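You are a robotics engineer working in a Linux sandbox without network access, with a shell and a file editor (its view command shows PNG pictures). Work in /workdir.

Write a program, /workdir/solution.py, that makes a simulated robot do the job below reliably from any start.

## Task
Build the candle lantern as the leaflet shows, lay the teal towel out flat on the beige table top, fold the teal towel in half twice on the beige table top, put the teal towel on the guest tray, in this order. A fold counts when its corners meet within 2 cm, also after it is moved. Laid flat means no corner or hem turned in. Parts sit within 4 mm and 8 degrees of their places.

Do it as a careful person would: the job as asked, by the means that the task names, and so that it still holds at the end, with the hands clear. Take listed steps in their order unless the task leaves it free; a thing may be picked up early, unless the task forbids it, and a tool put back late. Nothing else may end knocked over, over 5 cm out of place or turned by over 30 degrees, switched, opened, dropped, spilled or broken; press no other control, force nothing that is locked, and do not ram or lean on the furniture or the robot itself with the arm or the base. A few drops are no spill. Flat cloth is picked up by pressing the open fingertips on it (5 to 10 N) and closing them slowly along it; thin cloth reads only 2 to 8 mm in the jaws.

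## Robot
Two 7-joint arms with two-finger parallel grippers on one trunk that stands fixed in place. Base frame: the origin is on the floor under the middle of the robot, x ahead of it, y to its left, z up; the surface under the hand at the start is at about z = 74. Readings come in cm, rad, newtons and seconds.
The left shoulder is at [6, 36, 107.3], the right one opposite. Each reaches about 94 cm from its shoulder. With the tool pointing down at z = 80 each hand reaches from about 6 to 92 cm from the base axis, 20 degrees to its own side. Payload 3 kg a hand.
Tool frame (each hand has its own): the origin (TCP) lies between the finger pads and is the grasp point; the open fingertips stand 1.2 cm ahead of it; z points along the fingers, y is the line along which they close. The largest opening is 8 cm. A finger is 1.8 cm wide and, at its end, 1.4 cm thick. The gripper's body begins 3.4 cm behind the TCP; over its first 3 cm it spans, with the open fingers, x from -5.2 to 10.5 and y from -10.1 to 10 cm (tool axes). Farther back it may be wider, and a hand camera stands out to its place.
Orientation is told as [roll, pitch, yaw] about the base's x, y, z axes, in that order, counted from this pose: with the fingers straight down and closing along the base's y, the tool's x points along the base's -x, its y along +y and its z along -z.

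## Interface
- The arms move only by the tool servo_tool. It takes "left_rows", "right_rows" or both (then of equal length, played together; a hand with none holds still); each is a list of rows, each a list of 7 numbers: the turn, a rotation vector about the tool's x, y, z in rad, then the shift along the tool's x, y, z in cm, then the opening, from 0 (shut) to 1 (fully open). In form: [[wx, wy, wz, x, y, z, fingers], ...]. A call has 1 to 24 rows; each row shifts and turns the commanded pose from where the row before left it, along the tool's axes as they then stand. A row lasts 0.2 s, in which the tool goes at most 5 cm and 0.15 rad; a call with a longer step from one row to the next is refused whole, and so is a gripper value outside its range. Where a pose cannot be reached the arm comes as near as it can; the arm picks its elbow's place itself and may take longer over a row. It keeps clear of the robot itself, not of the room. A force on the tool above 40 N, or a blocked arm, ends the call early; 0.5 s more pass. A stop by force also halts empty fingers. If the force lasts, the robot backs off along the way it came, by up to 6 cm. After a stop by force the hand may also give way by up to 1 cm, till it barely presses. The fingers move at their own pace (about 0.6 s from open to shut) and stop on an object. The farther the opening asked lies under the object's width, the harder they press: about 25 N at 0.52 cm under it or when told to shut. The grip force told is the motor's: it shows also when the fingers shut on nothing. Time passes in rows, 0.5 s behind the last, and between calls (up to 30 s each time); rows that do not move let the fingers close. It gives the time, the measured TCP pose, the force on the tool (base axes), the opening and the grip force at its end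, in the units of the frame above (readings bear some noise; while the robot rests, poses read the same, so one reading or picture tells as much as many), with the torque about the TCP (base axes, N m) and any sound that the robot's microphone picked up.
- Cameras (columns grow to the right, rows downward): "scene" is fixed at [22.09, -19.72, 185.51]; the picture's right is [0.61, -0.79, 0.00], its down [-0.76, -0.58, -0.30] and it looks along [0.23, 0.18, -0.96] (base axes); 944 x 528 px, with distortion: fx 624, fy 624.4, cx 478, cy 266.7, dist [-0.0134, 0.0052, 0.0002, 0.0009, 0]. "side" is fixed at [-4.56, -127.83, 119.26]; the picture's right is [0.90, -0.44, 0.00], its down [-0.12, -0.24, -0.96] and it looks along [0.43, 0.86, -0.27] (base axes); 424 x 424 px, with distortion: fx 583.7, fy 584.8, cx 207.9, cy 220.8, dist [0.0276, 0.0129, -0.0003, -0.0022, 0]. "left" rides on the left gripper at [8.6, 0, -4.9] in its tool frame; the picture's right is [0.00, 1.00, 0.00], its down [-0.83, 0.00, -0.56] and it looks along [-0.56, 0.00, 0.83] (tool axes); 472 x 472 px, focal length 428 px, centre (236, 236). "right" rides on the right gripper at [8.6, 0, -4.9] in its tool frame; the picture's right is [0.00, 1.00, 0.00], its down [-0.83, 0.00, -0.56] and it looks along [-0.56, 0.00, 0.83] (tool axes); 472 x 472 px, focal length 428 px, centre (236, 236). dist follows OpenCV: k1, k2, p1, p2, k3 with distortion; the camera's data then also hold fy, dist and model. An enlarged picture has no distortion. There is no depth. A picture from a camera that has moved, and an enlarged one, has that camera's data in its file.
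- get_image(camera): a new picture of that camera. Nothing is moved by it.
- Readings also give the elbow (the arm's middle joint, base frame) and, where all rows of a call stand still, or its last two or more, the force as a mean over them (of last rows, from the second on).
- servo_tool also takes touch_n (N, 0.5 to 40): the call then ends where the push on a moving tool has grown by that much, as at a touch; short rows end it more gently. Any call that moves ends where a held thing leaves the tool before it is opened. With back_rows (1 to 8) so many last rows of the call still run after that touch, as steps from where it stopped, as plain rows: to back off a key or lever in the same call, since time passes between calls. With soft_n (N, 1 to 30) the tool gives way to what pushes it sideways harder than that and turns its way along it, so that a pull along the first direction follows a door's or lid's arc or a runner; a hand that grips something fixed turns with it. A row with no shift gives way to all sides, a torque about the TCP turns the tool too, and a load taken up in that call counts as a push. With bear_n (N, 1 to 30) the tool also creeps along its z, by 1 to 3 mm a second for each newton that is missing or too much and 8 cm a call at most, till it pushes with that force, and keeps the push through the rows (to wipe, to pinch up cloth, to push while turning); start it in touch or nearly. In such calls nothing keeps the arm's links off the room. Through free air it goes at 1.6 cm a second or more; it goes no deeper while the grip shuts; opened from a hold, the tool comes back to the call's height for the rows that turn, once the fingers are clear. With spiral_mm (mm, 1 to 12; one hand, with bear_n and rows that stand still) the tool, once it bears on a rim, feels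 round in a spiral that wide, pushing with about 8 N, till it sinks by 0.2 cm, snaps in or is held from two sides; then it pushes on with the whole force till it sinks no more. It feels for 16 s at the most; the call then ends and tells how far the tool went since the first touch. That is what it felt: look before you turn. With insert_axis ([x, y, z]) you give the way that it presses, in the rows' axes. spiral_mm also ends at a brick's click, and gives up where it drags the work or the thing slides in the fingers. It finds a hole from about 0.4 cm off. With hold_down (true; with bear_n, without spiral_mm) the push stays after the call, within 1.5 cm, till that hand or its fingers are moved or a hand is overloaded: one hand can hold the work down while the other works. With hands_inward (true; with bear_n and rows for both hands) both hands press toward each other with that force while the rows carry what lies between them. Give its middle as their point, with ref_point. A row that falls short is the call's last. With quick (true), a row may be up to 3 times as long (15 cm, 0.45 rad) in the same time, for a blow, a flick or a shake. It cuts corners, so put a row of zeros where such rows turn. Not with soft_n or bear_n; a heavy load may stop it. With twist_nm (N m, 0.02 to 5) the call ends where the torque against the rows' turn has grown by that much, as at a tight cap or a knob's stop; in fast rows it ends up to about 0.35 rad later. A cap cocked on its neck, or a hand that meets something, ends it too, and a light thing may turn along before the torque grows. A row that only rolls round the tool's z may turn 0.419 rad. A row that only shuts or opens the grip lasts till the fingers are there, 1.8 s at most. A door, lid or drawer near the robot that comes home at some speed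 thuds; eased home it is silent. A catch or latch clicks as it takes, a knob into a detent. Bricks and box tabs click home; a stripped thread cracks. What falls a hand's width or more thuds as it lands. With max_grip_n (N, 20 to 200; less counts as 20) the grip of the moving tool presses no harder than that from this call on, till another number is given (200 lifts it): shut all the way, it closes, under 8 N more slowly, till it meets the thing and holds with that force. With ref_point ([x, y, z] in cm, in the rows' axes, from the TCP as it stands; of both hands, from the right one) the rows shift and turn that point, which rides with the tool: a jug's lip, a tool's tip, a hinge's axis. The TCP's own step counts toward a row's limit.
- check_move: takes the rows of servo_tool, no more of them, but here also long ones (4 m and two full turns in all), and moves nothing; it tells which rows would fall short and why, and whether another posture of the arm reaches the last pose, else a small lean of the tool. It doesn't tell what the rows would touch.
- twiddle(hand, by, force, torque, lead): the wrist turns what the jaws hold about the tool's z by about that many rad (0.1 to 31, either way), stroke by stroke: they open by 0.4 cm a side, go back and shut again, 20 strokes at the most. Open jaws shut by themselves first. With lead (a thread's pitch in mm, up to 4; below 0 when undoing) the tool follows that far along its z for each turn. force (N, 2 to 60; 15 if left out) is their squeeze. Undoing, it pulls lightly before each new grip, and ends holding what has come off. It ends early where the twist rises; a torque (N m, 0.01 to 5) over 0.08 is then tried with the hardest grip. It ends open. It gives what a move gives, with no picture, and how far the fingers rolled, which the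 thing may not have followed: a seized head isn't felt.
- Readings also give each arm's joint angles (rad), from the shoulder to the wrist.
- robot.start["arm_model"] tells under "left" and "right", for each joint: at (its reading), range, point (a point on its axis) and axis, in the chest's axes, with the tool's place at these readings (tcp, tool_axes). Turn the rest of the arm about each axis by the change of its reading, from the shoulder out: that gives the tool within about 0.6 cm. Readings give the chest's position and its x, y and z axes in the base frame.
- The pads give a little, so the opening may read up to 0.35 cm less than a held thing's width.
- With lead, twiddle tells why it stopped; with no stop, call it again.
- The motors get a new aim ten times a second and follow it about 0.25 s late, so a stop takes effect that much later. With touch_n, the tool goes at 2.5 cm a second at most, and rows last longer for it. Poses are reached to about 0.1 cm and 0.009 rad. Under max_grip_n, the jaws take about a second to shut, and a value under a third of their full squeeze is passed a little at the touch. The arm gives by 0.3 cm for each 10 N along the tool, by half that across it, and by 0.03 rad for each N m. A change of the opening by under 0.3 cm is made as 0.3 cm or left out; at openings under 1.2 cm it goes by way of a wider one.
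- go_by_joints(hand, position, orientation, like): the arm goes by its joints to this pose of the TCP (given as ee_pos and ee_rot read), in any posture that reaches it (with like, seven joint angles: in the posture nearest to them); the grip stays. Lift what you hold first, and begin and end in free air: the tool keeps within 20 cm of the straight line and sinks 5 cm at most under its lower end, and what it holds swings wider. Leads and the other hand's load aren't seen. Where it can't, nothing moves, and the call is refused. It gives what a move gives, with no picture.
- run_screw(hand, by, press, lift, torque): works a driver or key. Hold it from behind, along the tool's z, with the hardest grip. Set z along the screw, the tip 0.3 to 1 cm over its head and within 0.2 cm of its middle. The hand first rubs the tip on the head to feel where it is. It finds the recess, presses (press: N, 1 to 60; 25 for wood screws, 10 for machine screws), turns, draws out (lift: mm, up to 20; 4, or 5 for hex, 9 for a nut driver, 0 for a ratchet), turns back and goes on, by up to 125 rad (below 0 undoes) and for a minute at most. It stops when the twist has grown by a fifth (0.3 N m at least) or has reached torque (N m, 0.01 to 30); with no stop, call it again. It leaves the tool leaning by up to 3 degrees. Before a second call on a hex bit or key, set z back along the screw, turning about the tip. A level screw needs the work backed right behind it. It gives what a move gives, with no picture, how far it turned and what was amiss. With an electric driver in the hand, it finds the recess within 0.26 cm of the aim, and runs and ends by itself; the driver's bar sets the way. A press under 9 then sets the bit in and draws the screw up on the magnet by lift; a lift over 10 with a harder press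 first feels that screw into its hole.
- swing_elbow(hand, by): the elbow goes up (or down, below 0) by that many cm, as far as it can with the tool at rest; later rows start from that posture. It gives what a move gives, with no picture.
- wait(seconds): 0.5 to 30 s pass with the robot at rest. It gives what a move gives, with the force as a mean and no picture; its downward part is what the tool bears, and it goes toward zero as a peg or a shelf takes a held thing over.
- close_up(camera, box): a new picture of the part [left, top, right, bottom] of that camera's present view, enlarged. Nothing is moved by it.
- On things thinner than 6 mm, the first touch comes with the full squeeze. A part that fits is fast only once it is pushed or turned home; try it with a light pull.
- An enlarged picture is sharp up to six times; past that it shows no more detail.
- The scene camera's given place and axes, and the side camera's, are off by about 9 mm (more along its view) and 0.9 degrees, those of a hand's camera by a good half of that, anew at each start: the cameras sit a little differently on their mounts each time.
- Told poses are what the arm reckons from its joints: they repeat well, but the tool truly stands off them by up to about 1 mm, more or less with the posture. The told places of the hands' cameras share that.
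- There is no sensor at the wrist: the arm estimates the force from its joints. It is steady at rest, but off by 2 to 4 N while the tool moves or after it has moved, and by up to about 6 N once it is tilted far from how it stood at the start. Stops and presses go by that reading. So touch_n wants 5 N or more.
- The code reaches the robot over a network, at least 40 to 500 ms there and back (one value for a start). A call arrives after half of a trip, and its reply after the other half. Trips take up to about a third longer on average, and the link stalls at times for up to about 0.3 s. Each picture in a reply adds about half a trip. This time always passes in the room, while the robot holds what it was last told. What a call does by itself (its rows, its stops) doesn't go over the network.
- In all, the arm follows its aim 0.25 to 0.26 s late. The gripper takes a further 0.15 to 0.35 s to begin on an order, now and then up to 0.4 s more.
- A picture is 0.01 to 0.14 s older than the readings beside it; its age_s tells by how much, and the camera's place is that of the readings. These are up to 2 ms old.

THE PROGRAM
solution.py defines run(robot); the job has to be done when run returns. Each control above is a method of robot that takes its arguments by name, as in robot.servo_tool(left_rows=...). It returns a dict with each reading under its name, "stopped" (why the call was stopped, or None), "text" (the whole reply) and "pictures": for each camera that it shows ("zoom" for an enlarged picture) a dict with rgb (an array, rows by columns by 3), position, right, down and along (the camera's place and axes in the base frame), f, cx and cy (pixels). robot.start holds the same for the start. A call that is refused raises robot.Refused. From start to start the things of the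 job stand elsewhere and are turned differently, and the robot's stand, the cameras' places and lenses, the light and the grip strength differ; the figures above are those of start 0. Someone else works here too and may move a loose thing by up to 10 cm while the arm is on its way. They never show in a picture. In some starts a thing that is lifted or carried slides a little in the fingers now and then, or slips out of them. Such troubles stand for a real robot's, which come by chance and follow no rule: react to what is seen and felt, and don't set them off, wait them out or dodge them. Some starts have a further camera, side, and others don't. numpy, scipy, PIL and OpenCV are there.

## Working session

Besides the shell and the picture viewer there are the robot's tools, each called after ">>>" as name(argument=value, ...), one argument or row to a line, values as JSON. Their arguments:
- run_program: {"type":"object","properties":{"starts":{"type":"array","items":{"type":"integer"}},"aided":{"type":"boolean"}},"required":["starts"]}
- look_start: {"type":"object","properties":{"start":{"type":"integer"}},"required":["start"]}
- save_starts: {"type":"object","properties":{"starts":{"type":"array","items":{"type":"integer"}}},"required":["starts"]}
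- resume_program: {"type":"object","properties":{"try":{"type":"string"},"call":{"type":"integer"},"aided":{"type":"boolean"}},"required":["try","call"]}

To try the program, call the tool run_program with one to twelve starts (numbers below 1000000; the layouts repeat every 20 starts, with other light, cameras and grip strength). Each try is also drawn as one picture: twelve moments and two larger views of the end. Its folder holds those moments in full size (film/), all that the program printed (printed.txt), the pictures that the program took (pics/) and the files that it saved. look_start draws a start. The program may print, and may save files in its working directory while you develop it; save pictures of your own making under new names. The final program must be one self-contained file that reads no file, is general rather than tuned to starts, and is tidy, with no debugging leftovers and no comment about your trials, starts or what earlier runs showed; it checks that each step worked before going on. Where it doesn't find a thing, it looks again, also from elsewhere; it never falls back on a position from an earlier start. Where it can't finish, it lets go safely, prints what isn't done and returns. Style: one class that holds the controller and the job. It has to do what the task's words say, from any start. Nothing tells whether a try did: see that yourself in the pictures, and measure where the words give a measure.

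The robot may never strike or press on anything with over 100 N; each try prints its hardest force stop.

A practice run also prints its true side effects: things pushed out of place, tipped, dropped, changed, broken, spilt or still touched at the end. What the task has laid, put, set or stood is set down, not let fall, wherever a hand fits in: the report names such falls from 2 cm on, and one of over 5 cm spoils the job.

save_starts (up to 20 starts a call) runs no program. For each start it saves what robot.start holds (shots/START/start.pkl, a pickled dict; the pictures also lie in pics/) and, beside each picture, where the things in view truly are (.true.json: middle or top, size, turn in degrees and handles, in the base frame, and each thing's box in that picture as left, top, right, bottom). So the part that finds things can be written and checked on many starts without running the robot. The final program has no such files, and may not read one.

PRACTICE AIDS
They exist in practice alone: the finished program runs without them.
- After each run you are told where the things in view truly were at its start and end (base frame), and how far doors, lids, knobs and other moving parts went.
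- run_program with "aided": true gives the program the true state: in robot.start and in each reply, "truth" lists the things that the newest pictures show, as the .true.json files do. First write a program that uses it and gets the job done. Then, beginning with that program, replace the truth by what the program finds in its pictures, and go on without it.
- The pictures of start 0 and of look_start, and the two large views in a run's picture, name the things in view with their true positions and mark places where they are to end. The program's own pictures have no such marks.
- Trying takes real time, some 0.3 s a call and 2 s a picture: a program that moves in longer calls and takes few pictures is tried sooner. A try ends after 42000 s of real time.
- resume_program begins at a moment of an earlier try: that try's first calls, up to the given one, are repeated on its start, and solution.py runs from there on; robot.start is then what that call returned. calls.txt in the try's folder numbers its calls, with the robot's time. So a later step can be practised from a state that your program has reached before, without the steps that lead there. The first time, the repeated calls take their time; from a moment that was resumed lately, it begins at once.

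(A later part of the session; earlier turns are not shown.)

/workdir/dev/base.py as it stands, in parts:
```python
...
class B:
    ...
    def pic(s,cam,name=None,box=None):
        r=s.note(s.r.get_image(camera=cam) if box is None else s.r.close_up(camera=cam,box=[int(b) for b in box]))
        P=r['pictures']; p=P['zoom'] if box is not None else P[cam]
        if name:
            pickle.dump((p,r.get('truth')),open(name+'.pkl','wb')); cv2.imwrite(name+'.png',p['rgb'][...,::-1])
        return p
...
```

View /workdir/v/a.png

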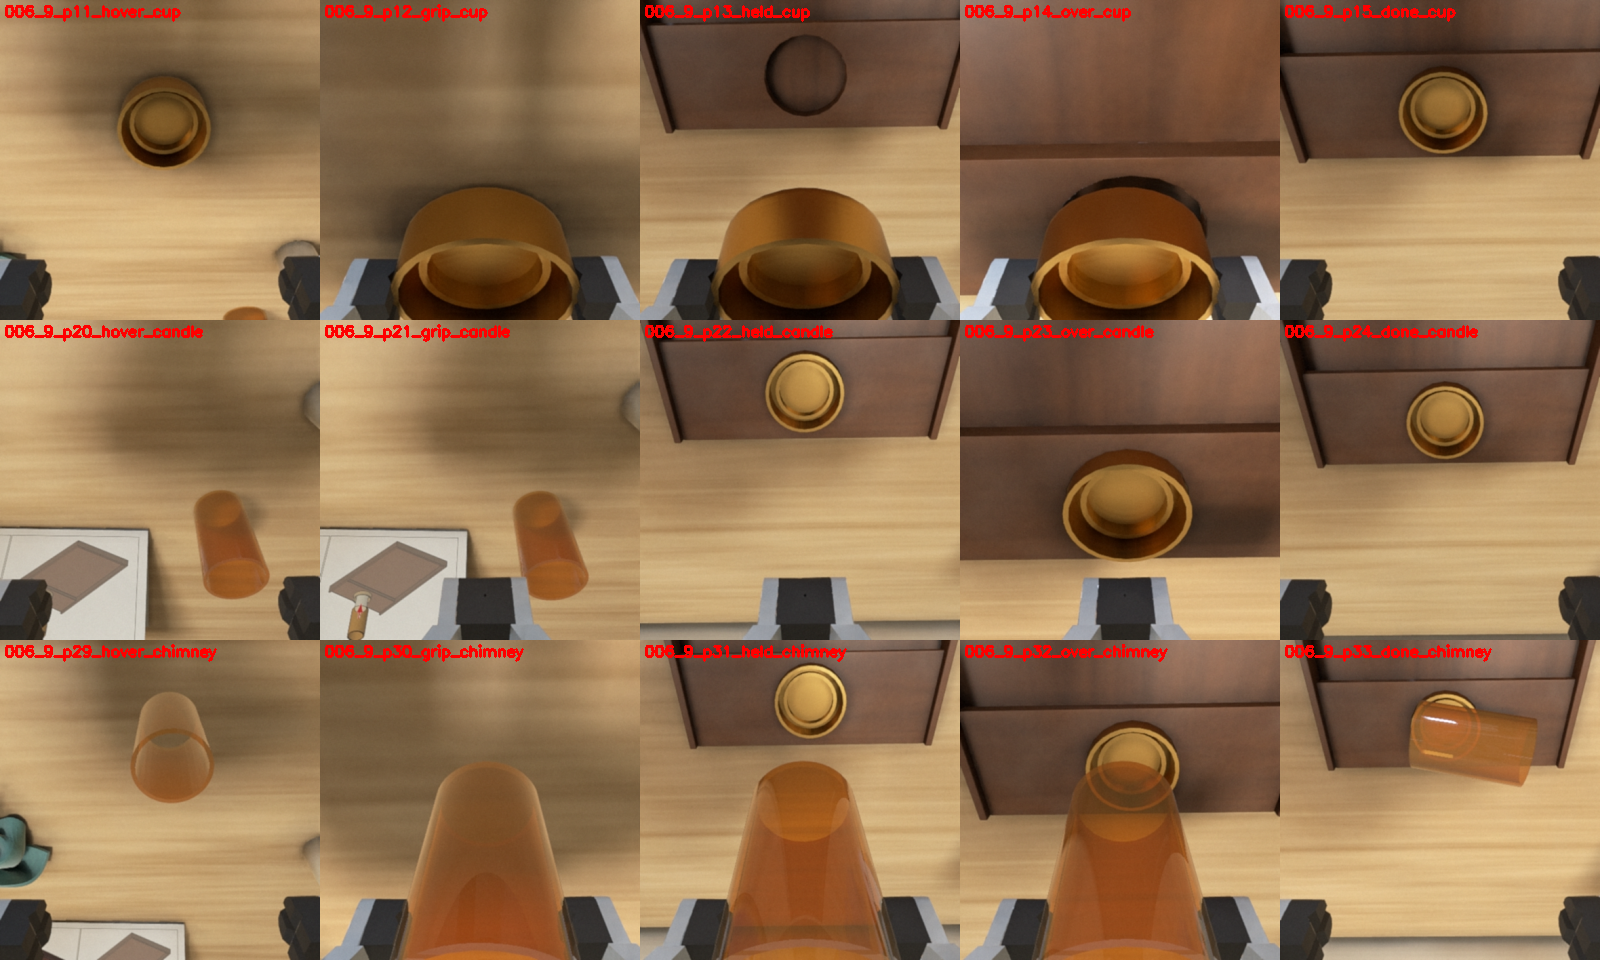

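```bash
cd /workdir
mkdir -p off; cat > off/v0.py <<'E'
import pickle,glob,numpy as np,cv2,math,re
from scipy.spatial.transform import Rotation as Rot
from scipy.optimize import least_squares
from types import SimpleNamespace as NS
def vec(*a): return np.array(a,float)
class Cam: pass
def view(pic,fix=np.zeros(6)):
    axes=np.array([pic['right'],pic['down'],pic['along']],float)
    return NS(rgb=pic['rgb'],raw=pic,pos=np.array(pic['position'],float)+fix[:3]@axes,axes=Rot.from_rotvec(fix[3:]).as_matrix()@axes,f=pic['f'],c=vec(pic['cx'],pic['cy']),grad=None)
def project(v,P):
    d=(P-v.pos)@v.axes.T
    return v.c+v.f*d[...,:2]/np.maximum(d[...,2:],1)
def sample(im,uv):
    u=uv.reshape(-1,uv.shape[-2],2).astype(np.float32)
    o=np.concatenate([cv2.remap(im,u[i:i+30000],None,cv2.INTER_LINEAR) for i in range(0,len(u),30000)])
    return o.reshape(uv.shape[:-1]+im.shape[2:])
def grads(rgb,sig=1.0):
    L=np.log(cv2.GaussianBlur(rgb.astype(np.float32),(0,0),sig)+20)
    return cv2.Sobel(L,-1,1,0,scale=1/8),cv2.Sobel(L,-1,0,1,scale=1/8)
def circle(r,z,n=48,a0=0,a1=2*np.pi):
    a=a0+(a1-a0)*(np.arange(n)+.5)/n
    return np.c_[r*np.cos(a),r*np.sin(a),np.full(n,z)],np.c_[-np.sin(a),np.cos(a),np.zeros(n)]
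def score(v,model,C,g0=0.03,sig=1.0):
    if v.grad is None: v.grad=grads(v.rgb,sig)
    P,T=model; X=C[:,None]+P; uv=project(v,X); t=project(v,X+0.05*T)-uv; t/=np.linalg.norm(t,axis=-1,keepdims=True)+1e-9
    gx,gy=sample(v.grad[0],uv),sample(v.grad[1],uv)
    n=np.linalg.norm(gx*t[...,1:]-gy*t[...,:1],axis=-1); a=np.linalg.norm(gx*t[...,:1]+gy*t[...,1:],axis=-1)
    g=np.maximum(n-a,0); return (g/(g+g0)).mean(1)
def match(v,model,c,span,step=0.1,**k):
    c=np.array(c,float); span=np.array(span,float)
    for i in range(3):
        C=c+np.stack(np.meshgrid(*[np.arange(-int(s/step+.5),int(s/step+.5)+1)*step for s in span]),-1).reshape(-1,3)
        S=score(v,model,C,**k); c=C[S.argmax()]; span=np.minimum(span,step); step/=3
    return c,S.max()
def join(*m): return tuple(np.concatenate(x) for x in zip(*m))
def load(f):
    c,tr,r=pickle.load(open(f,'rb')); T={}
    for t in tr or []: T[t['name']+('_top' if 'top' in t else '')]=t
    return c,T,r
def calibrate(pics,pts,z,zs=0.25):
    loc=[(p-view(c).pos)@view(c).axes.T for c,p in zip(pics,pts)]
    def res(q):
        out=[q[:3]/0.35,q[3:6]/0.006]
        for c,l in zip(pics,loc):
            v=view(c,q[:6]); d=(vec(*q[6:8],z)-v.pos)@v.axes.T
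            out+=[(d[:2]-l[:2]*d[2]/l[2])/0.02,[(d[2]-l[2])/zs]]
        return np.concatenate(out)
    s=least_squares(res,np.r_[np.zeros(6),np.mean(pts,0)[:2]],x_scale=[1,1,1,.02,.02,.02,1,1]); return s.x,s.fun
E
cat > off/t1.py <<'E'
exec(open('off/v0.py').read())
for i in range(20):
    s=pickle.load(open(f'shots/{i}/start.pkl','rb'))['pictures']
    print(i,[(round(s[h]['f'],1),s[h]['cx'],s[h]['cy'],s[h].get('dist'),s[h]['rgb'].shape[:2]) for h in('left','right')],end='\n' if i%4==3 else ' ') if i<4 or s['left'].get('dist') else None
for z,r in((75.5,2.975),(75.7,2.975),(75.9,2.975),(76.1,2.975)):
  o=[]
  for d in sorted(glob.glob('runs/006_start*')):
    L=[load(f) for f in sorted(glob.glob(d+'/p0*_pocket.pkl'))]; t=vec(*L[0][1]['guest tray']['centre'][:2])+[13.5,0]
    M=[match(view(c),circle(r,0),(*t,z),(1.2,1.2,0.8)) for c,_,_ in L]
    q,f=calibrate([l[0] for l in L],[m[0] for m in M],z)
    o.append([*(q[6:]-t),np.abs(f[6:].reshape(-1,3)[:,:2]).max()*0.02,f[6:].reshape(-1,3)[:,2].mean()*0.25,(f[:6]**2).sum(),min(m[1] for m in M),np.mean([m[0][2] for m in M])-z])
  o=np.array(o); print(z,r,'mean',o.mean(0).round(3),'sd',o.std(0).round(3))
E
python off/t1.py
```

```text
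0 [(427.6, 236.0, 236.0, None, (472, 472)), (427.6, 236.0, 236.0, None, (472, 472))] 1 [(427.6, 236.0, 236.0, None, (472, 472)), (427.6, 236.0, 236.0, None, (472, 472))] 2 [(427.6, 236.0, 236.0, None, (472, 472)), (427.6, 236.0, 236.0, None, (472, 472))] 3 [(427.6, 236.0, 236.0, None, (472, 472)), (427.6, 236.0, 236.0, None, (472, 472))]
75.5 2.975 mean [-0.085  0.014  0.032 -0.034  4.131  0.826 -0.083] sd [0.1   0.1   0.019 0.053 2.176 0.014 0.341]
75.7 2.975 mean [-7.000e-02  1.400e-02  4.700e-02 -2.000e-03  4.184e+00  8.260e-01
 -2.820e-01] sd [0.101 0.1   0.02  0.057 2.614 0.014 0.34 ]
75.9 2.975 mean [-0.055  0.015  0.087  0.031  6.101  0.825 -0.473] sd [0.101 0.1   0.033 0.069 3.606 0.015 0.326]
76.1 2.975 mean [-0.041  0.014  0.136  0.069  9.431  0.823 -0.637] sd [0.102 0.1   0.039 0.086 4.79  0.017 0.287]
```

```bash
cd /workdir; cat > off/t2.py <<'E'
exec(open('off/v0.py').read())
np.set_printoptions(suppress=True,linewidth=200)
N={'cup':'brass candle cup','candle':'votive candle','chimney':'amber glass chimney'}
FIX={}
for d in sorted(glob.glob('runs/006_start*')):
    L=[load(f) for f in sorted(glob.glob(d+'/p0*_pocket.pkl'))]; t=vec(*L[0][1]['guest tray']['centre'][:2])+[13.5,0]; z=75.55
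    M=[match(view(c),circle(2.975,0),(*t,z),(1.2,1.2,0.8)) for c,_,_ in L]
    q,f=calibrate([l[0] for l in L],[m[0] for m in M],z); FIX[d]=q
pickle.dump(FIX,open('off/fix.pkl','wb'))
G={'cup':(join(circle(2.9,2.2),circle(2.69,2.2)),2.2),'candle':(circle(1.85,5.4),5.4),'chimney':(join(circle(2.6,8.5),circle(2.4,8.5)),8.5)}
for n in N:
    acc=[];err=[]
    for d in FIX:
        for f in sorted(glob.glob(d+f'/p*_hover_{n}.pkl')):
            c,T,r=load(f)
            if np.linalg.norm(vec(*r['right_ee_pos'])-c['position'])>11 or N[n] not in T: continue
            t=vec(*T[N[n]]['centre'][:2],74)
            if np.linalg.norm(t[:2]-r['right_ee_pos'][:2])>2: continue
            v=view(c,FIX[d][:6]); p,s=match(v,G[n][0],t,(1,1,0)); err.append([*(p-t)[:2],s])
            rs=np.arange(1.6,3.05,0.025); zs=np.arange(0,G[n][1]+0.5,0.1)
            acc.append([[score(v,circle(r_,z_),p[None])[0] for r_ in rs] for z_ in zs])
    a=np.mean(acc,0); print(n,len(acc),np.round(err,2).tolist())
    from scipy import ndimage
    pk=np.argwhere((a==ndimage.maximum_filter(a,(3,5)))&(a>0.25)); print([(round(rs[j],3),round(zs[i],1),round(a[i,j],2)) for i,j in pk])
E
python off/t2.py | sed 's/np.float[0-9]*//g'
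```

```text
cup 8 [[-0.09, -0.17, 0.81], [-0.11, -0.01, 0.81], [-0.16, -0.13, 0.83], [0.0, 0.1, 0.86], [-0.14, -0.1, 0.81], [-0.03, 0.0, 0.82], [-0.17, 0.07, 0.82], [-0.33, 0.12, 0.81]]
[((3.025), (0.0), (0.56)), ((2.1), (0.1), (0.65)), ((2.55), (0.1), (0.51)), ((2.875), (0.1), (0.64)), ((2.0), (0.3), (0.68)), ((1.65), (0.4), (0.47)), ((2.675), (0.4), (0.55)), ((1.8), (0.7), (0.56)), ((2.95), (0.7), (0.57)), ((2.175), (0.8), (0.73)), ((1.6), (1.0), (0.59)), ((3.025), (1.0), (0.48)), ((1.95), (1.2), (0.74)), ((2.225), (1.3), (0.88)), ((2.6), (1.3), (0.55)), ((1.8), (1.5), (0.62)), ((2.075), (1.6), (0.63)), ((2.475), (1.6), (0.57)), ((1.95), (1.8), (0.65)), ((2.225), (1.9), (0.47)), ((2.8), (1.9), (0.74)), ((2.075), (2.2), (0.5)), ((2.65), (2.2), (0.91)), ((2.9), (2.2), (0.75)), ((2.125), (2.4), (0.49)), ((2.05), (2.5), (0.49))]
candle 8 [[-0.28, -0.19, 0.52], [-0.13, 0.08, 0.59], [-0.37, -0.06, 0.55], [-0.31, -0.1, 0.56], [-0.23, 0.23, 0.49], [-0.33, -0.07, 0.57], [-0.2, 0.04, 0.53], [-0.32, 0.08, 0.52]]
[((2.05), (0.5), (0.35)), ((2.1), (0.7), (0.34)), ((1.875), (0.8), (0.5)), ((2.25), (1.3), (0.32)), ((1.9), (1.9), (0.4)), ((2.35), (2.3), (0.31)), ((1.9), (3.7), (0.31)), ((2.85), (3.8), (0.27)), ((1.9), (4.1), (0.3)), ((2.175), (4.8), (0.26)), ((1.825), (5.4), (0.54))]
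chimney 7 [[-0.01, -0.12, 0.61], [-0.09, -0.08, 0.65], [-0.03, 0.03, 0.62], [0.01, 0.01, 0.69], [0.0, 0.0, 0.68], [-0.19, 0.09, 0.6], [-0.3, 0.19, 0.68]]
[((2.275), (0.0), (0.33)), ((2.625), (0.0), (0.41)), ((2.275), (0.6), (0.27)), ((2.2), (0.8), (0.27)), ((1.875), (6.3), (0.26)), ((2.0), (6.6), (0.27)), ((1.775), (6.9), (0.27)), ((1.925), (7.3), (0.27)), ((2.65), (7.3), (0.27)), ((2.35), (7.6), (0.38)), ((2.325), (8.4), (0.65)), ((2.6), (8.4), (0.79)), ((2.15), (8.7), (0.4)), ((2.425), (8.7), (0.68))]
```

```bash
cd /workdir; ls; wc -l dev/*.py off/*.py tools/*.py
```

```text
dev
off
pics
runs
shots
solution.py
start0
tools
v
   66 dev/base.py
  199 dev/cloth.py
   15 dev/e1.py
   65 dev/e10.py
   65 dev/e11.py
   68 dev/e12.py
   17 dev/e2.py
   33 dev/e3.py
   19 dev/e4.py
   33 dev/e5.py
   16 dev/e6.py
   58 dev/e7.py
   63 dev/e8.py
   53 dev/e9.py
    8 dev/fk.py
  103 dev/lant.py
    6 dev/runner.py
   12 off/t1.py
   24 off/t2.py
   48 off/v0.py
   10 tools/lg.py
   34 tools/mock.py
   17 tools/mont.py
    7 tools/pk.py
 1039 total
```

```bash
cd /workdir; cat dev/base.py dev/cloth.py
```

```text
import math, time, pickle
import numpy as np, cv2
from scipy.spatial.transform import Rotation as Rot
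R0=np.diag([-1.,1.,-1.])
def rot(roll=0.,pitch=0.,yaw=0.):
    return Rot.from_euler('xyz',[roll,pitch,yaw]).as_matrix()@R0
def A(*a): return np.array(a,float)
class B:
    def __init__(s,robot):
        s.r=robot; s.last=robot.start; s.pose={}; s.grip={}; s.n=0; s.truth={}
        s.note(robot.start)
        for h in('left','right'):
            s.sync(h); g=s.last[h+'_finger_gap']; s.grip[h]=0. if s.last[h+'_finger_force']>5 else min(1,g/7.99)
    def note(s,r):
        s.last={**s.last,**r}
        for t in r.get('truth') or []:
            s.truth[t['name']+('_top' if 'top' in t else '')]=t
        return r
    def sync(s,h):
        s.pose[h]=(np.array(s.last[h+'_ee_pos'],float),rot(*s.last[h+'_ee_rot']))
    def say(s,*a):
        r=s.last
        print(f"[{r['t']:.1f}]",*a,'| L',r['left_ee_pos'],r['left_finger_gap'],r['left_wrist_force'],'| R',r['right_ee_pos'],r['right_finger_gap'],r['right_wrist_force'],r.get('stopped'),flush=True)
    def rows(s,h,way):
        p,R=s.pose[h]; out=[]
        for q,Q,g in way:
            out.append([*map(float,Rot.from_matrix(R.T@Q).as_rotvec()),*map(float,R.T@(q-p)),float(g)]); p,R=q,Q
        return out
    def play(s,ways,**kw):
        n=len(next(iter(ways.values())))
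        for i in range(0,n,24):
            a={h+'_rows':s.rows(h,w[i:i+24]) for h,w in ways.items()}
            r=s.note(s.r.servo_tool(**a,**kw))
            for h,w in ways.items():
                q,Q,g=w[i:i+24][-1]; s.pose[h]=(q,Q); s.grip[h]=g
                if r['stopped'] or 'bear_n' in kw or np.linalg.norm(q-r[h+'_ee_pos'])>1.0: s.sync(h)
            if r['stopped']: break
        return r
    def move(s,left=None,right=None,step=4.5,turn=0.14,nmin=1,**kw):
        T={}
        for h,t in(('left',left),('right',right)):
            if t is None: continue
            p,R=s.pose[h]; t=list(t)+[None]*(3-len(t))
            T[h]=(p,R,p if t[0] is None else np.array(t[0],float),R if t[1] is None else t[1],s.grip[h] if t[2] is None else t[2])
        n=nmin
        for p,R,q,Q,g in T.values():
            n=max(n,math.ceil(np.linalg.norm(q-p)/step),math.ceil(Rot.from_matrix(R.T@Q).magnitude()/turn))
        W={}
        for h,(p,R,q,Q,g) in T.items():
            w=Rot.from_matrix(R.T@Q).as_rotvec()
            W[h]=[(p+(q-p)*k/n,R@Rot.from_rotvec(w*k/n).as_matrix(),g) for k in range(1,n+1)]
        return s.play(W,**kw)
    def go(s,h,p=None,R=None,g=None,**kw):
        return s.move(**{h:(p,R,g)},**kw)
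    def pic(s,cam,name=None,box=None):
        r=s.note(s.r.get_image(camera=cam) if box is None else s.r.close_up(camera=cam,box=[int(b) for b in box]))
        P=r['pictures']; p=P['zoom'] if box is not None else P[cam]
        if name:
            pickle.dump((p,r.get('truth')),open(name+'.pkl','wb')); cv2.imwrite(name+'.png',p['rgb'][...,::-1])
        return p
def project(c,P):
    d=np.asarray(P,float)-c['position']; z=d@c['along']; x=d@c['right']/z; y=d@c['down']/z
    if c.get('dist') is not None:
        k1,k2,p1,p2,k3=c['dist']; r=x*x+y*y; f=1+k1*r+k2*r*r+k3*r**3
        x,y=x*f+2*p1*x*y+p2*(r+2*x*x),y*f+p1*(r+2*y*y)+2*p2*x*y
    return np.stack([c['cx']+c['f']*x,c['cy']+c.get('fy',c['f'])*y],-1)
from scipy import ndimage
TZ=74.0
def unit(v): v=np.asarray(v,float); return v/(np.linalg.norm(v)+1e-12)
def other(h): return 'left' if h=='right' else 'right'
def sgn(h): return 1 if h=='left' else -1
def perp(d): return A(-d[1],d[0])
def Rz(a): return Rot.from_rotvec([0,0,a]).as_matrix()
def teal(rgb):
    f=cv2.GaussianBlur(rgb.astype(np.float32),(0,0),0.8)
    r,g,b=f[...,0],f[...,1],f[...,2]
    return ((g-r)/(g+r+20)>0.0)&((b-r)/(b+r+20)>-0.06)&((g+b-2*r)/(g+b+2*r+30)>0.03)
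def wrist(h,p,R):
    S=A(6,36*sgn(h),107.3); z=R[:,2]; q=p-20.7*z; v=q-S; u=unit(v-(v@z)*z)
    return np.linalg.norm(q-8.8*u-S)
RES=0.2
class Top:
    def __init__(s,c,x0,x1,y0,y1,z=TZ+0.4,gap=8):
        s.o=A(x0,y0); X,Y=np.meshgrid(np.arange(x0,x1,RES),np.arange(y0,y1,RES),indexing='ij')
        uv=project(c,np.stack([X,Y,np.full_like(X,z)],-1)).astype(np.float32)
        s.rgb=cv2.remap(c['rgb'],uv[...,0],uv[...,1],cv2.INTER_LINEAR)
        ok=np.ones(c['rgb'].shape[:2],np.float32); w=int(gap*19-25)
        ok[360:,:236-w]=0; ok[360:,236+w:]=0
        s.seen=cv2.remap(ok,uv[...,0],uv[...,1],cv2.INTER_LINEAR)>0.99
        m=(cv2.remap(teal(c['rgb']).astype(np.float32),uv[...,0],uv[...,1],cv2.INTER_LINEAR)>0.5)&s.seen
        m=ndimage.binary_opening(m,iterations=1); m=ndimage.binary_fill_holes(ndimage.binary_closing(m,iterations=2))
        l,n=ndimage.label(m)
        s.mask=l==1+np.argmax(np.bincount(l.ravel())[1:]) if n else m
        s.pts=np.argwhere(s.mask)*RES+s.o; s.area=len(s.pts)*RES*RES
    def px(s,p): q=(np.asarray(p)[:2]-s.o)/RES; return int(round(q[1])),int(round(q[0]))
    def corners(s,r=2.4):
        k=int(r/RES); yy,xx=np.mgrid[-k:k+1,-k:k+1]; K=(xx*xx+yy*yy<=k*k).astype(np.float32)
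        f=cv2.filter2D((s.mask|~s.seen).astype(np.float32),-1,K/K.sum(),borderType=cv2.BORDER_REPLICATE)
        cs=cv2.findContours(s.mask.astype(np.uint8),cv2.RETR_EXTERNAL,cv2.CHAIN_APPROX_NONE)[0]
        if not cs: return []
        c=max(cs,key=len)[:,0,::-1]
        v=f[c[:,0],c[:,1]]; out=[]
        for i in np.argsort(v):
            if v[i]>0.44: break
            p=c[i]*RES+s.o
            if all(np.linalg.norm(p-q[0])>2.5 for q in out):
                out.append((p,unit(s.pts[np.linalg.norm(s.pts-p,axis=1)<4.5].mean(0)-p),float(v[i]*360)))
        return out
    def save(s,name,marks=(),tr=None):
        im=s.rgb[...,::-1].copy()
        cv2.drawContours(im,cv2.findContours(s.mask.astype(np.uint8),cv2.RETR_EXTERNAL,cv2.CHAIN_APPROX_NONE)[0],-1,(255,0,255),1)
        for m in marks: cv2.circle(im,s.px(m),6,(0,0,255),2)
        im=im[::-1,::-1].copy()
        if tr:
            for i,m in enumerate(tr['own_corners']):
                u,v=s.px(m); u,v=im.shape[1]-1-u,im.shape[0]-1-v
                cv2.circle(im,(u,v),2,(0,255,255),-1); cv2.putText(im,str(i),(u+4,v),0,0.5,(0,255,255),1)
        cv2.imwrite(name+'.png',im)
class Miss(Exception): pass
class C(B):
    def __init__(s,robot):
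        super().__init__(robot); s.t0=time.time(); s.k=0
        if 'teal towel' not in s.truth or 'guest tray' not in s.truth: s.pic('scene')
        s.cx,s.cy=s.truth['beige table top_top']['top'][:2] if 'beige table top_top' in s.truth else A(*s.truth['guest tray']['centre'][:2]).round(1)+A(13,34.5) if 'guest tray' in s.truth else (73.4,-14.0)
        s.xw=s.cx-17; s.x0=max(s.cx-33,31); s.ym=max(0,s.cy+6)+(5 if s.cx>75 else 0)
        s.side='side'
    def tw(s,*a):
        t=s.truth.get('teal towel',{}); s.say(*a,'real',int(time.time()-s.t0)); print('      ',t.get('own_corners'),t.get('lies_open'),t.get('top_z'))
    def path(s,paths,v=4.6,w=0.14,**kw):
        hs=list(paths); cur={h:(*s.pose[h],s.grip[h]) for h in hs}; K=[cur]
        for i in range(max(len(paths[h]) for h in hs)):
            nx={}
            for h in hs:
                t=(list(paths[h][i]) if i<len(paths[h]) else [])+[None]*3
                nx[h]=tuple(cur[h][j] if t[j] is None else t[j] for j in range(3))
            K.append(nx); cur=nx
        L=[max(max(np.linalg.norm(b[h][0]-a[h][0])/v,Rot.from_matrix(a[h][1].T@b[h][1]).magnitude()/w,1e-3) for h in hs) for a,b in zip(K,K[1:])]
        S=np.r_[0,np.cumsum(L)]; n=math.ceil(S[-1]+1.0)
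        wt=np.ones(n); wt[0]=wt[-1]=0.5; u=np.cumsum(wt)/wt.sum()*S[-1]
        W={h:[] for h in hs}
        for x in u:
            i=min(np.searchsorted(S,x-1e-9)-1,len(L)-1); i=max(i,0); f=(x-S[i])/L[i]
            for h in hs:
                p,R,_=K[i][h]; q,Q,g=K[i+1][h]
                W[h].append((p+(q-p)*f,R@Rot.from_rotvec(Rot.from_matrix(R.T@Q).as_rotvec()*f).as_matrix(),g))
        r=s.play(W,**kw)
        for h in hs:
            e=np.linalg.norm(K[-1][h][0]-r[h+'_ee_pos'])
            if e>1 and 'touch_n' not in kw: print('SHORT',h,e,K[-1][h][0],r[h+'_ee_pos'],r[h+'_joint angles'],r['stopped'],r['text'].split('\n')[-1])
        return r
    def shot(s,h,name):
        c=s.pic(h); s.k+=1
        pickle.dump((c,s.last.get('truth'),{k:v for k,v in s.last.items() if k not in('pictures','truth')}),open(f'p{s.k:02d}_{name}.pkl','wb'))
        return c
    def top(s,h,name):
        return Top(s.shot(h,name),s.cx-40,s.cx+14,s.cy-48,s.cy+56,gap=s.last[h+'_finger_gap'])
    def show(s,T,name,marks=()):
        T.save(f'v{s.k:02d}_{name}',marks,s.truth.get('teal towel')); s.tw(name,'area',round(T.area))
    def eye(s,xy,H,pitch=0.3,yaw=0):
        R=rot(0,pitch,yaw); ax=R@A(-0.561,0,0.828)
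        cam=A(*xy,TZ)-ax*H/(-ax[2]); return cam-R@A(8.6,0,-4.9),R
    def park(s,h): return (A(36,sgn(h)*36,122),rot(),1)
    def yaw_for(s,d,near=0.):
        y=math.atan2(d[1],d[0])-math.pi/2-near
        return (y+math.pi/2)%math.pi-math.pi/2+near
    def fit(s,h,p,R):
        best=None
        for a in (0,0.1,-0.1,0.2,-0.2,0.3,0.4,0.5):
            Q=R@Rot.from_rotvec([0,a,0]).as_matrix(); w=wrist(h,p,Q); bad=max(0,23-w,w-70.5)
            if best is None or bad<best[0]-0.05: best=(bad,Q)
        return best[1]
    def pinch(s,G,gap=5.0,force=9.5,thick=0.5):
        s.path({h:[(A(*xy,TZ+thick+6),R,gap/8),(A(*xy,TZ+thick+2.4),)] for h,(xy,R) in G.items()},v=3)
        t=s.last['t']; f0=np.mean([s.last[h+'_wrist_force'][2] for h in G])
        s.path({h:[(A(*xy,TZ+thick+1.1),)] for h,(xy,R) in G.items()},v=0.5,touch_n=8)
        s.say('touch',round(s.last['t']-t,1)); n=math.ceil((gap-1.3)/0.36)
        r=s.play({h:[(*s.pose[h],g/8) for g in [gap]*3+list(np.linspace(gap,1.3,n+1)[1:])+[0]] for h in G},bear_n=float(np.clip(force+f0,force-1,force+3)))
        for h in G: s.grip[h]=0
        s.say('pinched',round(s.last['t']-t,1),[s.last[h+'_finger_force'] for h in G])
        for h in G: s.pic(h,f'g{s.k:02d}{h[0]}')
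        s.path({h:[(s.pose[h][0]+A(0,0,2.),)] for h in G},v=1.5)
        s.say('lifted',[s.last[h+'_finger_force'] for h in G])
        return [h for h in G if s.last[h+'_finger_gap']<0.15]
    def take(s,h,t,d,mode,name):
        for k in range(3):
            y=s.yaw_for(d if mode else perp(d))
            s.path({h:[(A(*(t+2*d),TZ+16),rot(0,0,y),1)]})
            T=s.top(h,name); cs=[c for c in T.corners() if np.linalg.norm(c[0]-t)<4]
            if cs: t,d,_=min(cs,key=lambda c:np.linalg.norm(c[0]-t)+c[2]/30)
            s.show(T,name,[t])
            y=s.yaw_for(d if mode else perp(d),y); xy=t+(3.2+k*0.7)*d
            if not s.pinch({h:(xy,s.fit(h,A(*xy,76),rot(0,0,y)))}): return d
            mode=not mode
        raise Miss()
    def let_go(s,hs,gap=4,up=8):
        s.play({h:[(*s.pose[h],gap/8*k/3) for k in(1,2,3,3)] for h in hs})
        s.path({h:[(s.pose[h][0]+A(0,0,up),)] for h in hs},v=3)
    def survey(s,name,h='right'):
        s.path({other(h):[s.park(other(h))],h:[(*s.eye((s.x0+14,s.ym),58,0.4),1)]})
        T=s.top(h,name); cs=T.corners(); s.show(T,name,[c[0] for c in cs]); return T,cs
    def stretch(s,lim):
        for k in range(3):
            D=np.linalg.norm(s.pose['left'][0]-s.pose['right'][0]); e=(lim-D)/2
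            if e<0.2: break
            r=s.move(left=(s.pose['left'][0]+A(0,e,0),),right=(s.pose['right'][0]-A(0,e,0),),step=0.5,touch_n=5)
            f=(r['right_wrist_force'][1]-r['left_wrist_force'][1])/2
            s.say('stretch',round(r['left_ee_pos'][1]-r['right_ee_pos'][1],1),f)
            if f>2: break
        return s.pose['left'][0][1]-s.pose['right'][0][1]
    def lay(s,D,ym,H,xe,RR):
        Y={k:ym+sgn(k)*D/2 for k in RR}
        s.path({k:[(A(xe+H,Y[k],TZ+H+3),),(A(xe+H*0.55,Y[k],TZ+H*0.5),),(A(xe+3,Y[k],TZ+4.5),s.fit(k,A(xe,Y[k],TZ+3),RR[k])),(A(xe,Y[k],TZ+2.4),)] for k in Y},v=3)
        s.tw('laid'); s.let_go(Y)
    def diagonal(s,mode):
        T,cs=s.survey('heap'); cs=[c for c in cs if c[0][0]<s.cx-8] or cs
        t,d,_=cs[0]; h='right' if t[1]<8 else 'left'
        if h=='left': s.path({'right':[s.park('right')]})
        s.take(h,t,d,mode,'first'); xw=max(s.xw,46)
        for it in range(4):
            o=other(h); sg=sgn(h); Rh=rot(0,-0.9,0)
            P={h:[(s.pose[h][0]+A(0,0,6),),(A(xw,4-sg*8,TZ+58),Rh)]}
            if it:
                P={h:[(A(xw,4-sg*8,TZ+58),Rh)],o:[(A(xw,4-sg*20,TZ+22),rot())]}
                s.path(P); s.path({o:[(s.pose[o][0]+A(0,-sg*3,2),None,0.6),s.park(o)]})
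            else: s.path(P); s.note(s.r.wait(seconds=0.5))
            s.path({h:[(A(xw,4+sg*6,TZ+40),rot(0,-0.6,0)),(A(xw,4+sg*27,TZ+22),rot())],o:[(None,),(*s.eye((xw,4-sg*6),40),1)]})
            T=s.top(o,'tail'); cs=T.corners()
            if not cs: raise Miss()
            t,d,_=max(cs,key=lambda c:-sg*c[0][1]); s.show(T,'tail',[t])
            d=s.take(o,t,d,mode,'tailtip')
            D=np.linalg.norm(s.pose[h][0]-s.pose[o][0]); ym=s.ym+3
            dy=math.atan2(sg,0)-math.atan2(d[1],d[0]); dy=(dy+math.pi)%(2*math.pi)-math.pi
            RR={h:rot(),o:rot(0,0,np.clip(Rot.from_matrix(s.pose[o][1]@R0).as_rotvec()[2]+dy,-1.6,1.6))}
            s.path({k:[(A(xw+6,ym+sgn(k)*D/2,TZ+33),RR[k])] for k in RR})
            D=s.stretch(54); s.pic(s.side,f'h{s.k:02d}'); s.tw('taut',D)
            if D>45: break
            h=o
        s.lay(D-1.5,ym,24,s.x0+1.5,RR)
        return {k:A(s.x0+1.5,ym+sgn(k)*(D/2+1.5)) for k in RR}
    def pair(s,G,mode):
        e=unit(G['left'][0]-G['right'][0]); Q={}
        for h,(t,d) in G.items():
            c=[perp(d),d,perp(e)][mode]; xy=t+3.2*d
            Q[h]=(xy,s.fit(h,A(*xy,76),rot(0,0,s.yaw_for(c,0.3*sgn(h)))))
        s.path({h:[(A(*Q[h][0],TZ+22),Q[h][1],0.5)] for h in Q})
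        bad=s.pinch(Q)
        for k in range(2):
            if bad: bad=s.pinch({h:(Q[h][0]+0.8*(k+1)*G[h][1],Q[h][1]) for h in bad})
        if bad: raise Miss()
        a=math.pi/2-math.atan2(e[1],e[0]); D=min(np.linalg.norm(Q['left'][0]-Q['right'][0]),38)
        RR={h:rot(0,0,Rot.from_matrix(Q[h][1]@R0).as_euler('xyz')[2]+a) for h in Q}
        s.path({h:[(s.pose[h][0]+A(0,0,12),),(A(s.x0+22,s.ym+sgn(h)*D/2,TZ+36),RR[h])] for h in Q})
        D=s.stretch(45); s.pic(s.side,f'h{s.k:02d}'); s.tw('edge',D)
        s.lay(D-1.0,s.ym,28,s.x0+2,RR)
    def flatten(s,mode,mode2):
        E=s.diagonal(mode); T,cs=s.survey('M')
        E={k:min(cs,key=lambda c:np.linalg.norm(c[0]-E[k])+c[2]/30) for k in E}
        best=None
        for c in cs:
            for k in E:
                a,b=np.linalg.norm(c[0]-E[k][0]),np.linalg.norm(c[0]-E[other(k)][0])
                sc=abs(a-44)+abs(b-29)*0.7+abs(c[2]-100)/10
                if best is None or sc<best[0]: best=(sc,{k:E[k][:2],other(k):c[:2]})
        print('pair',best); s.pair(best[1],mode2)
        return s.survey('flat')
```

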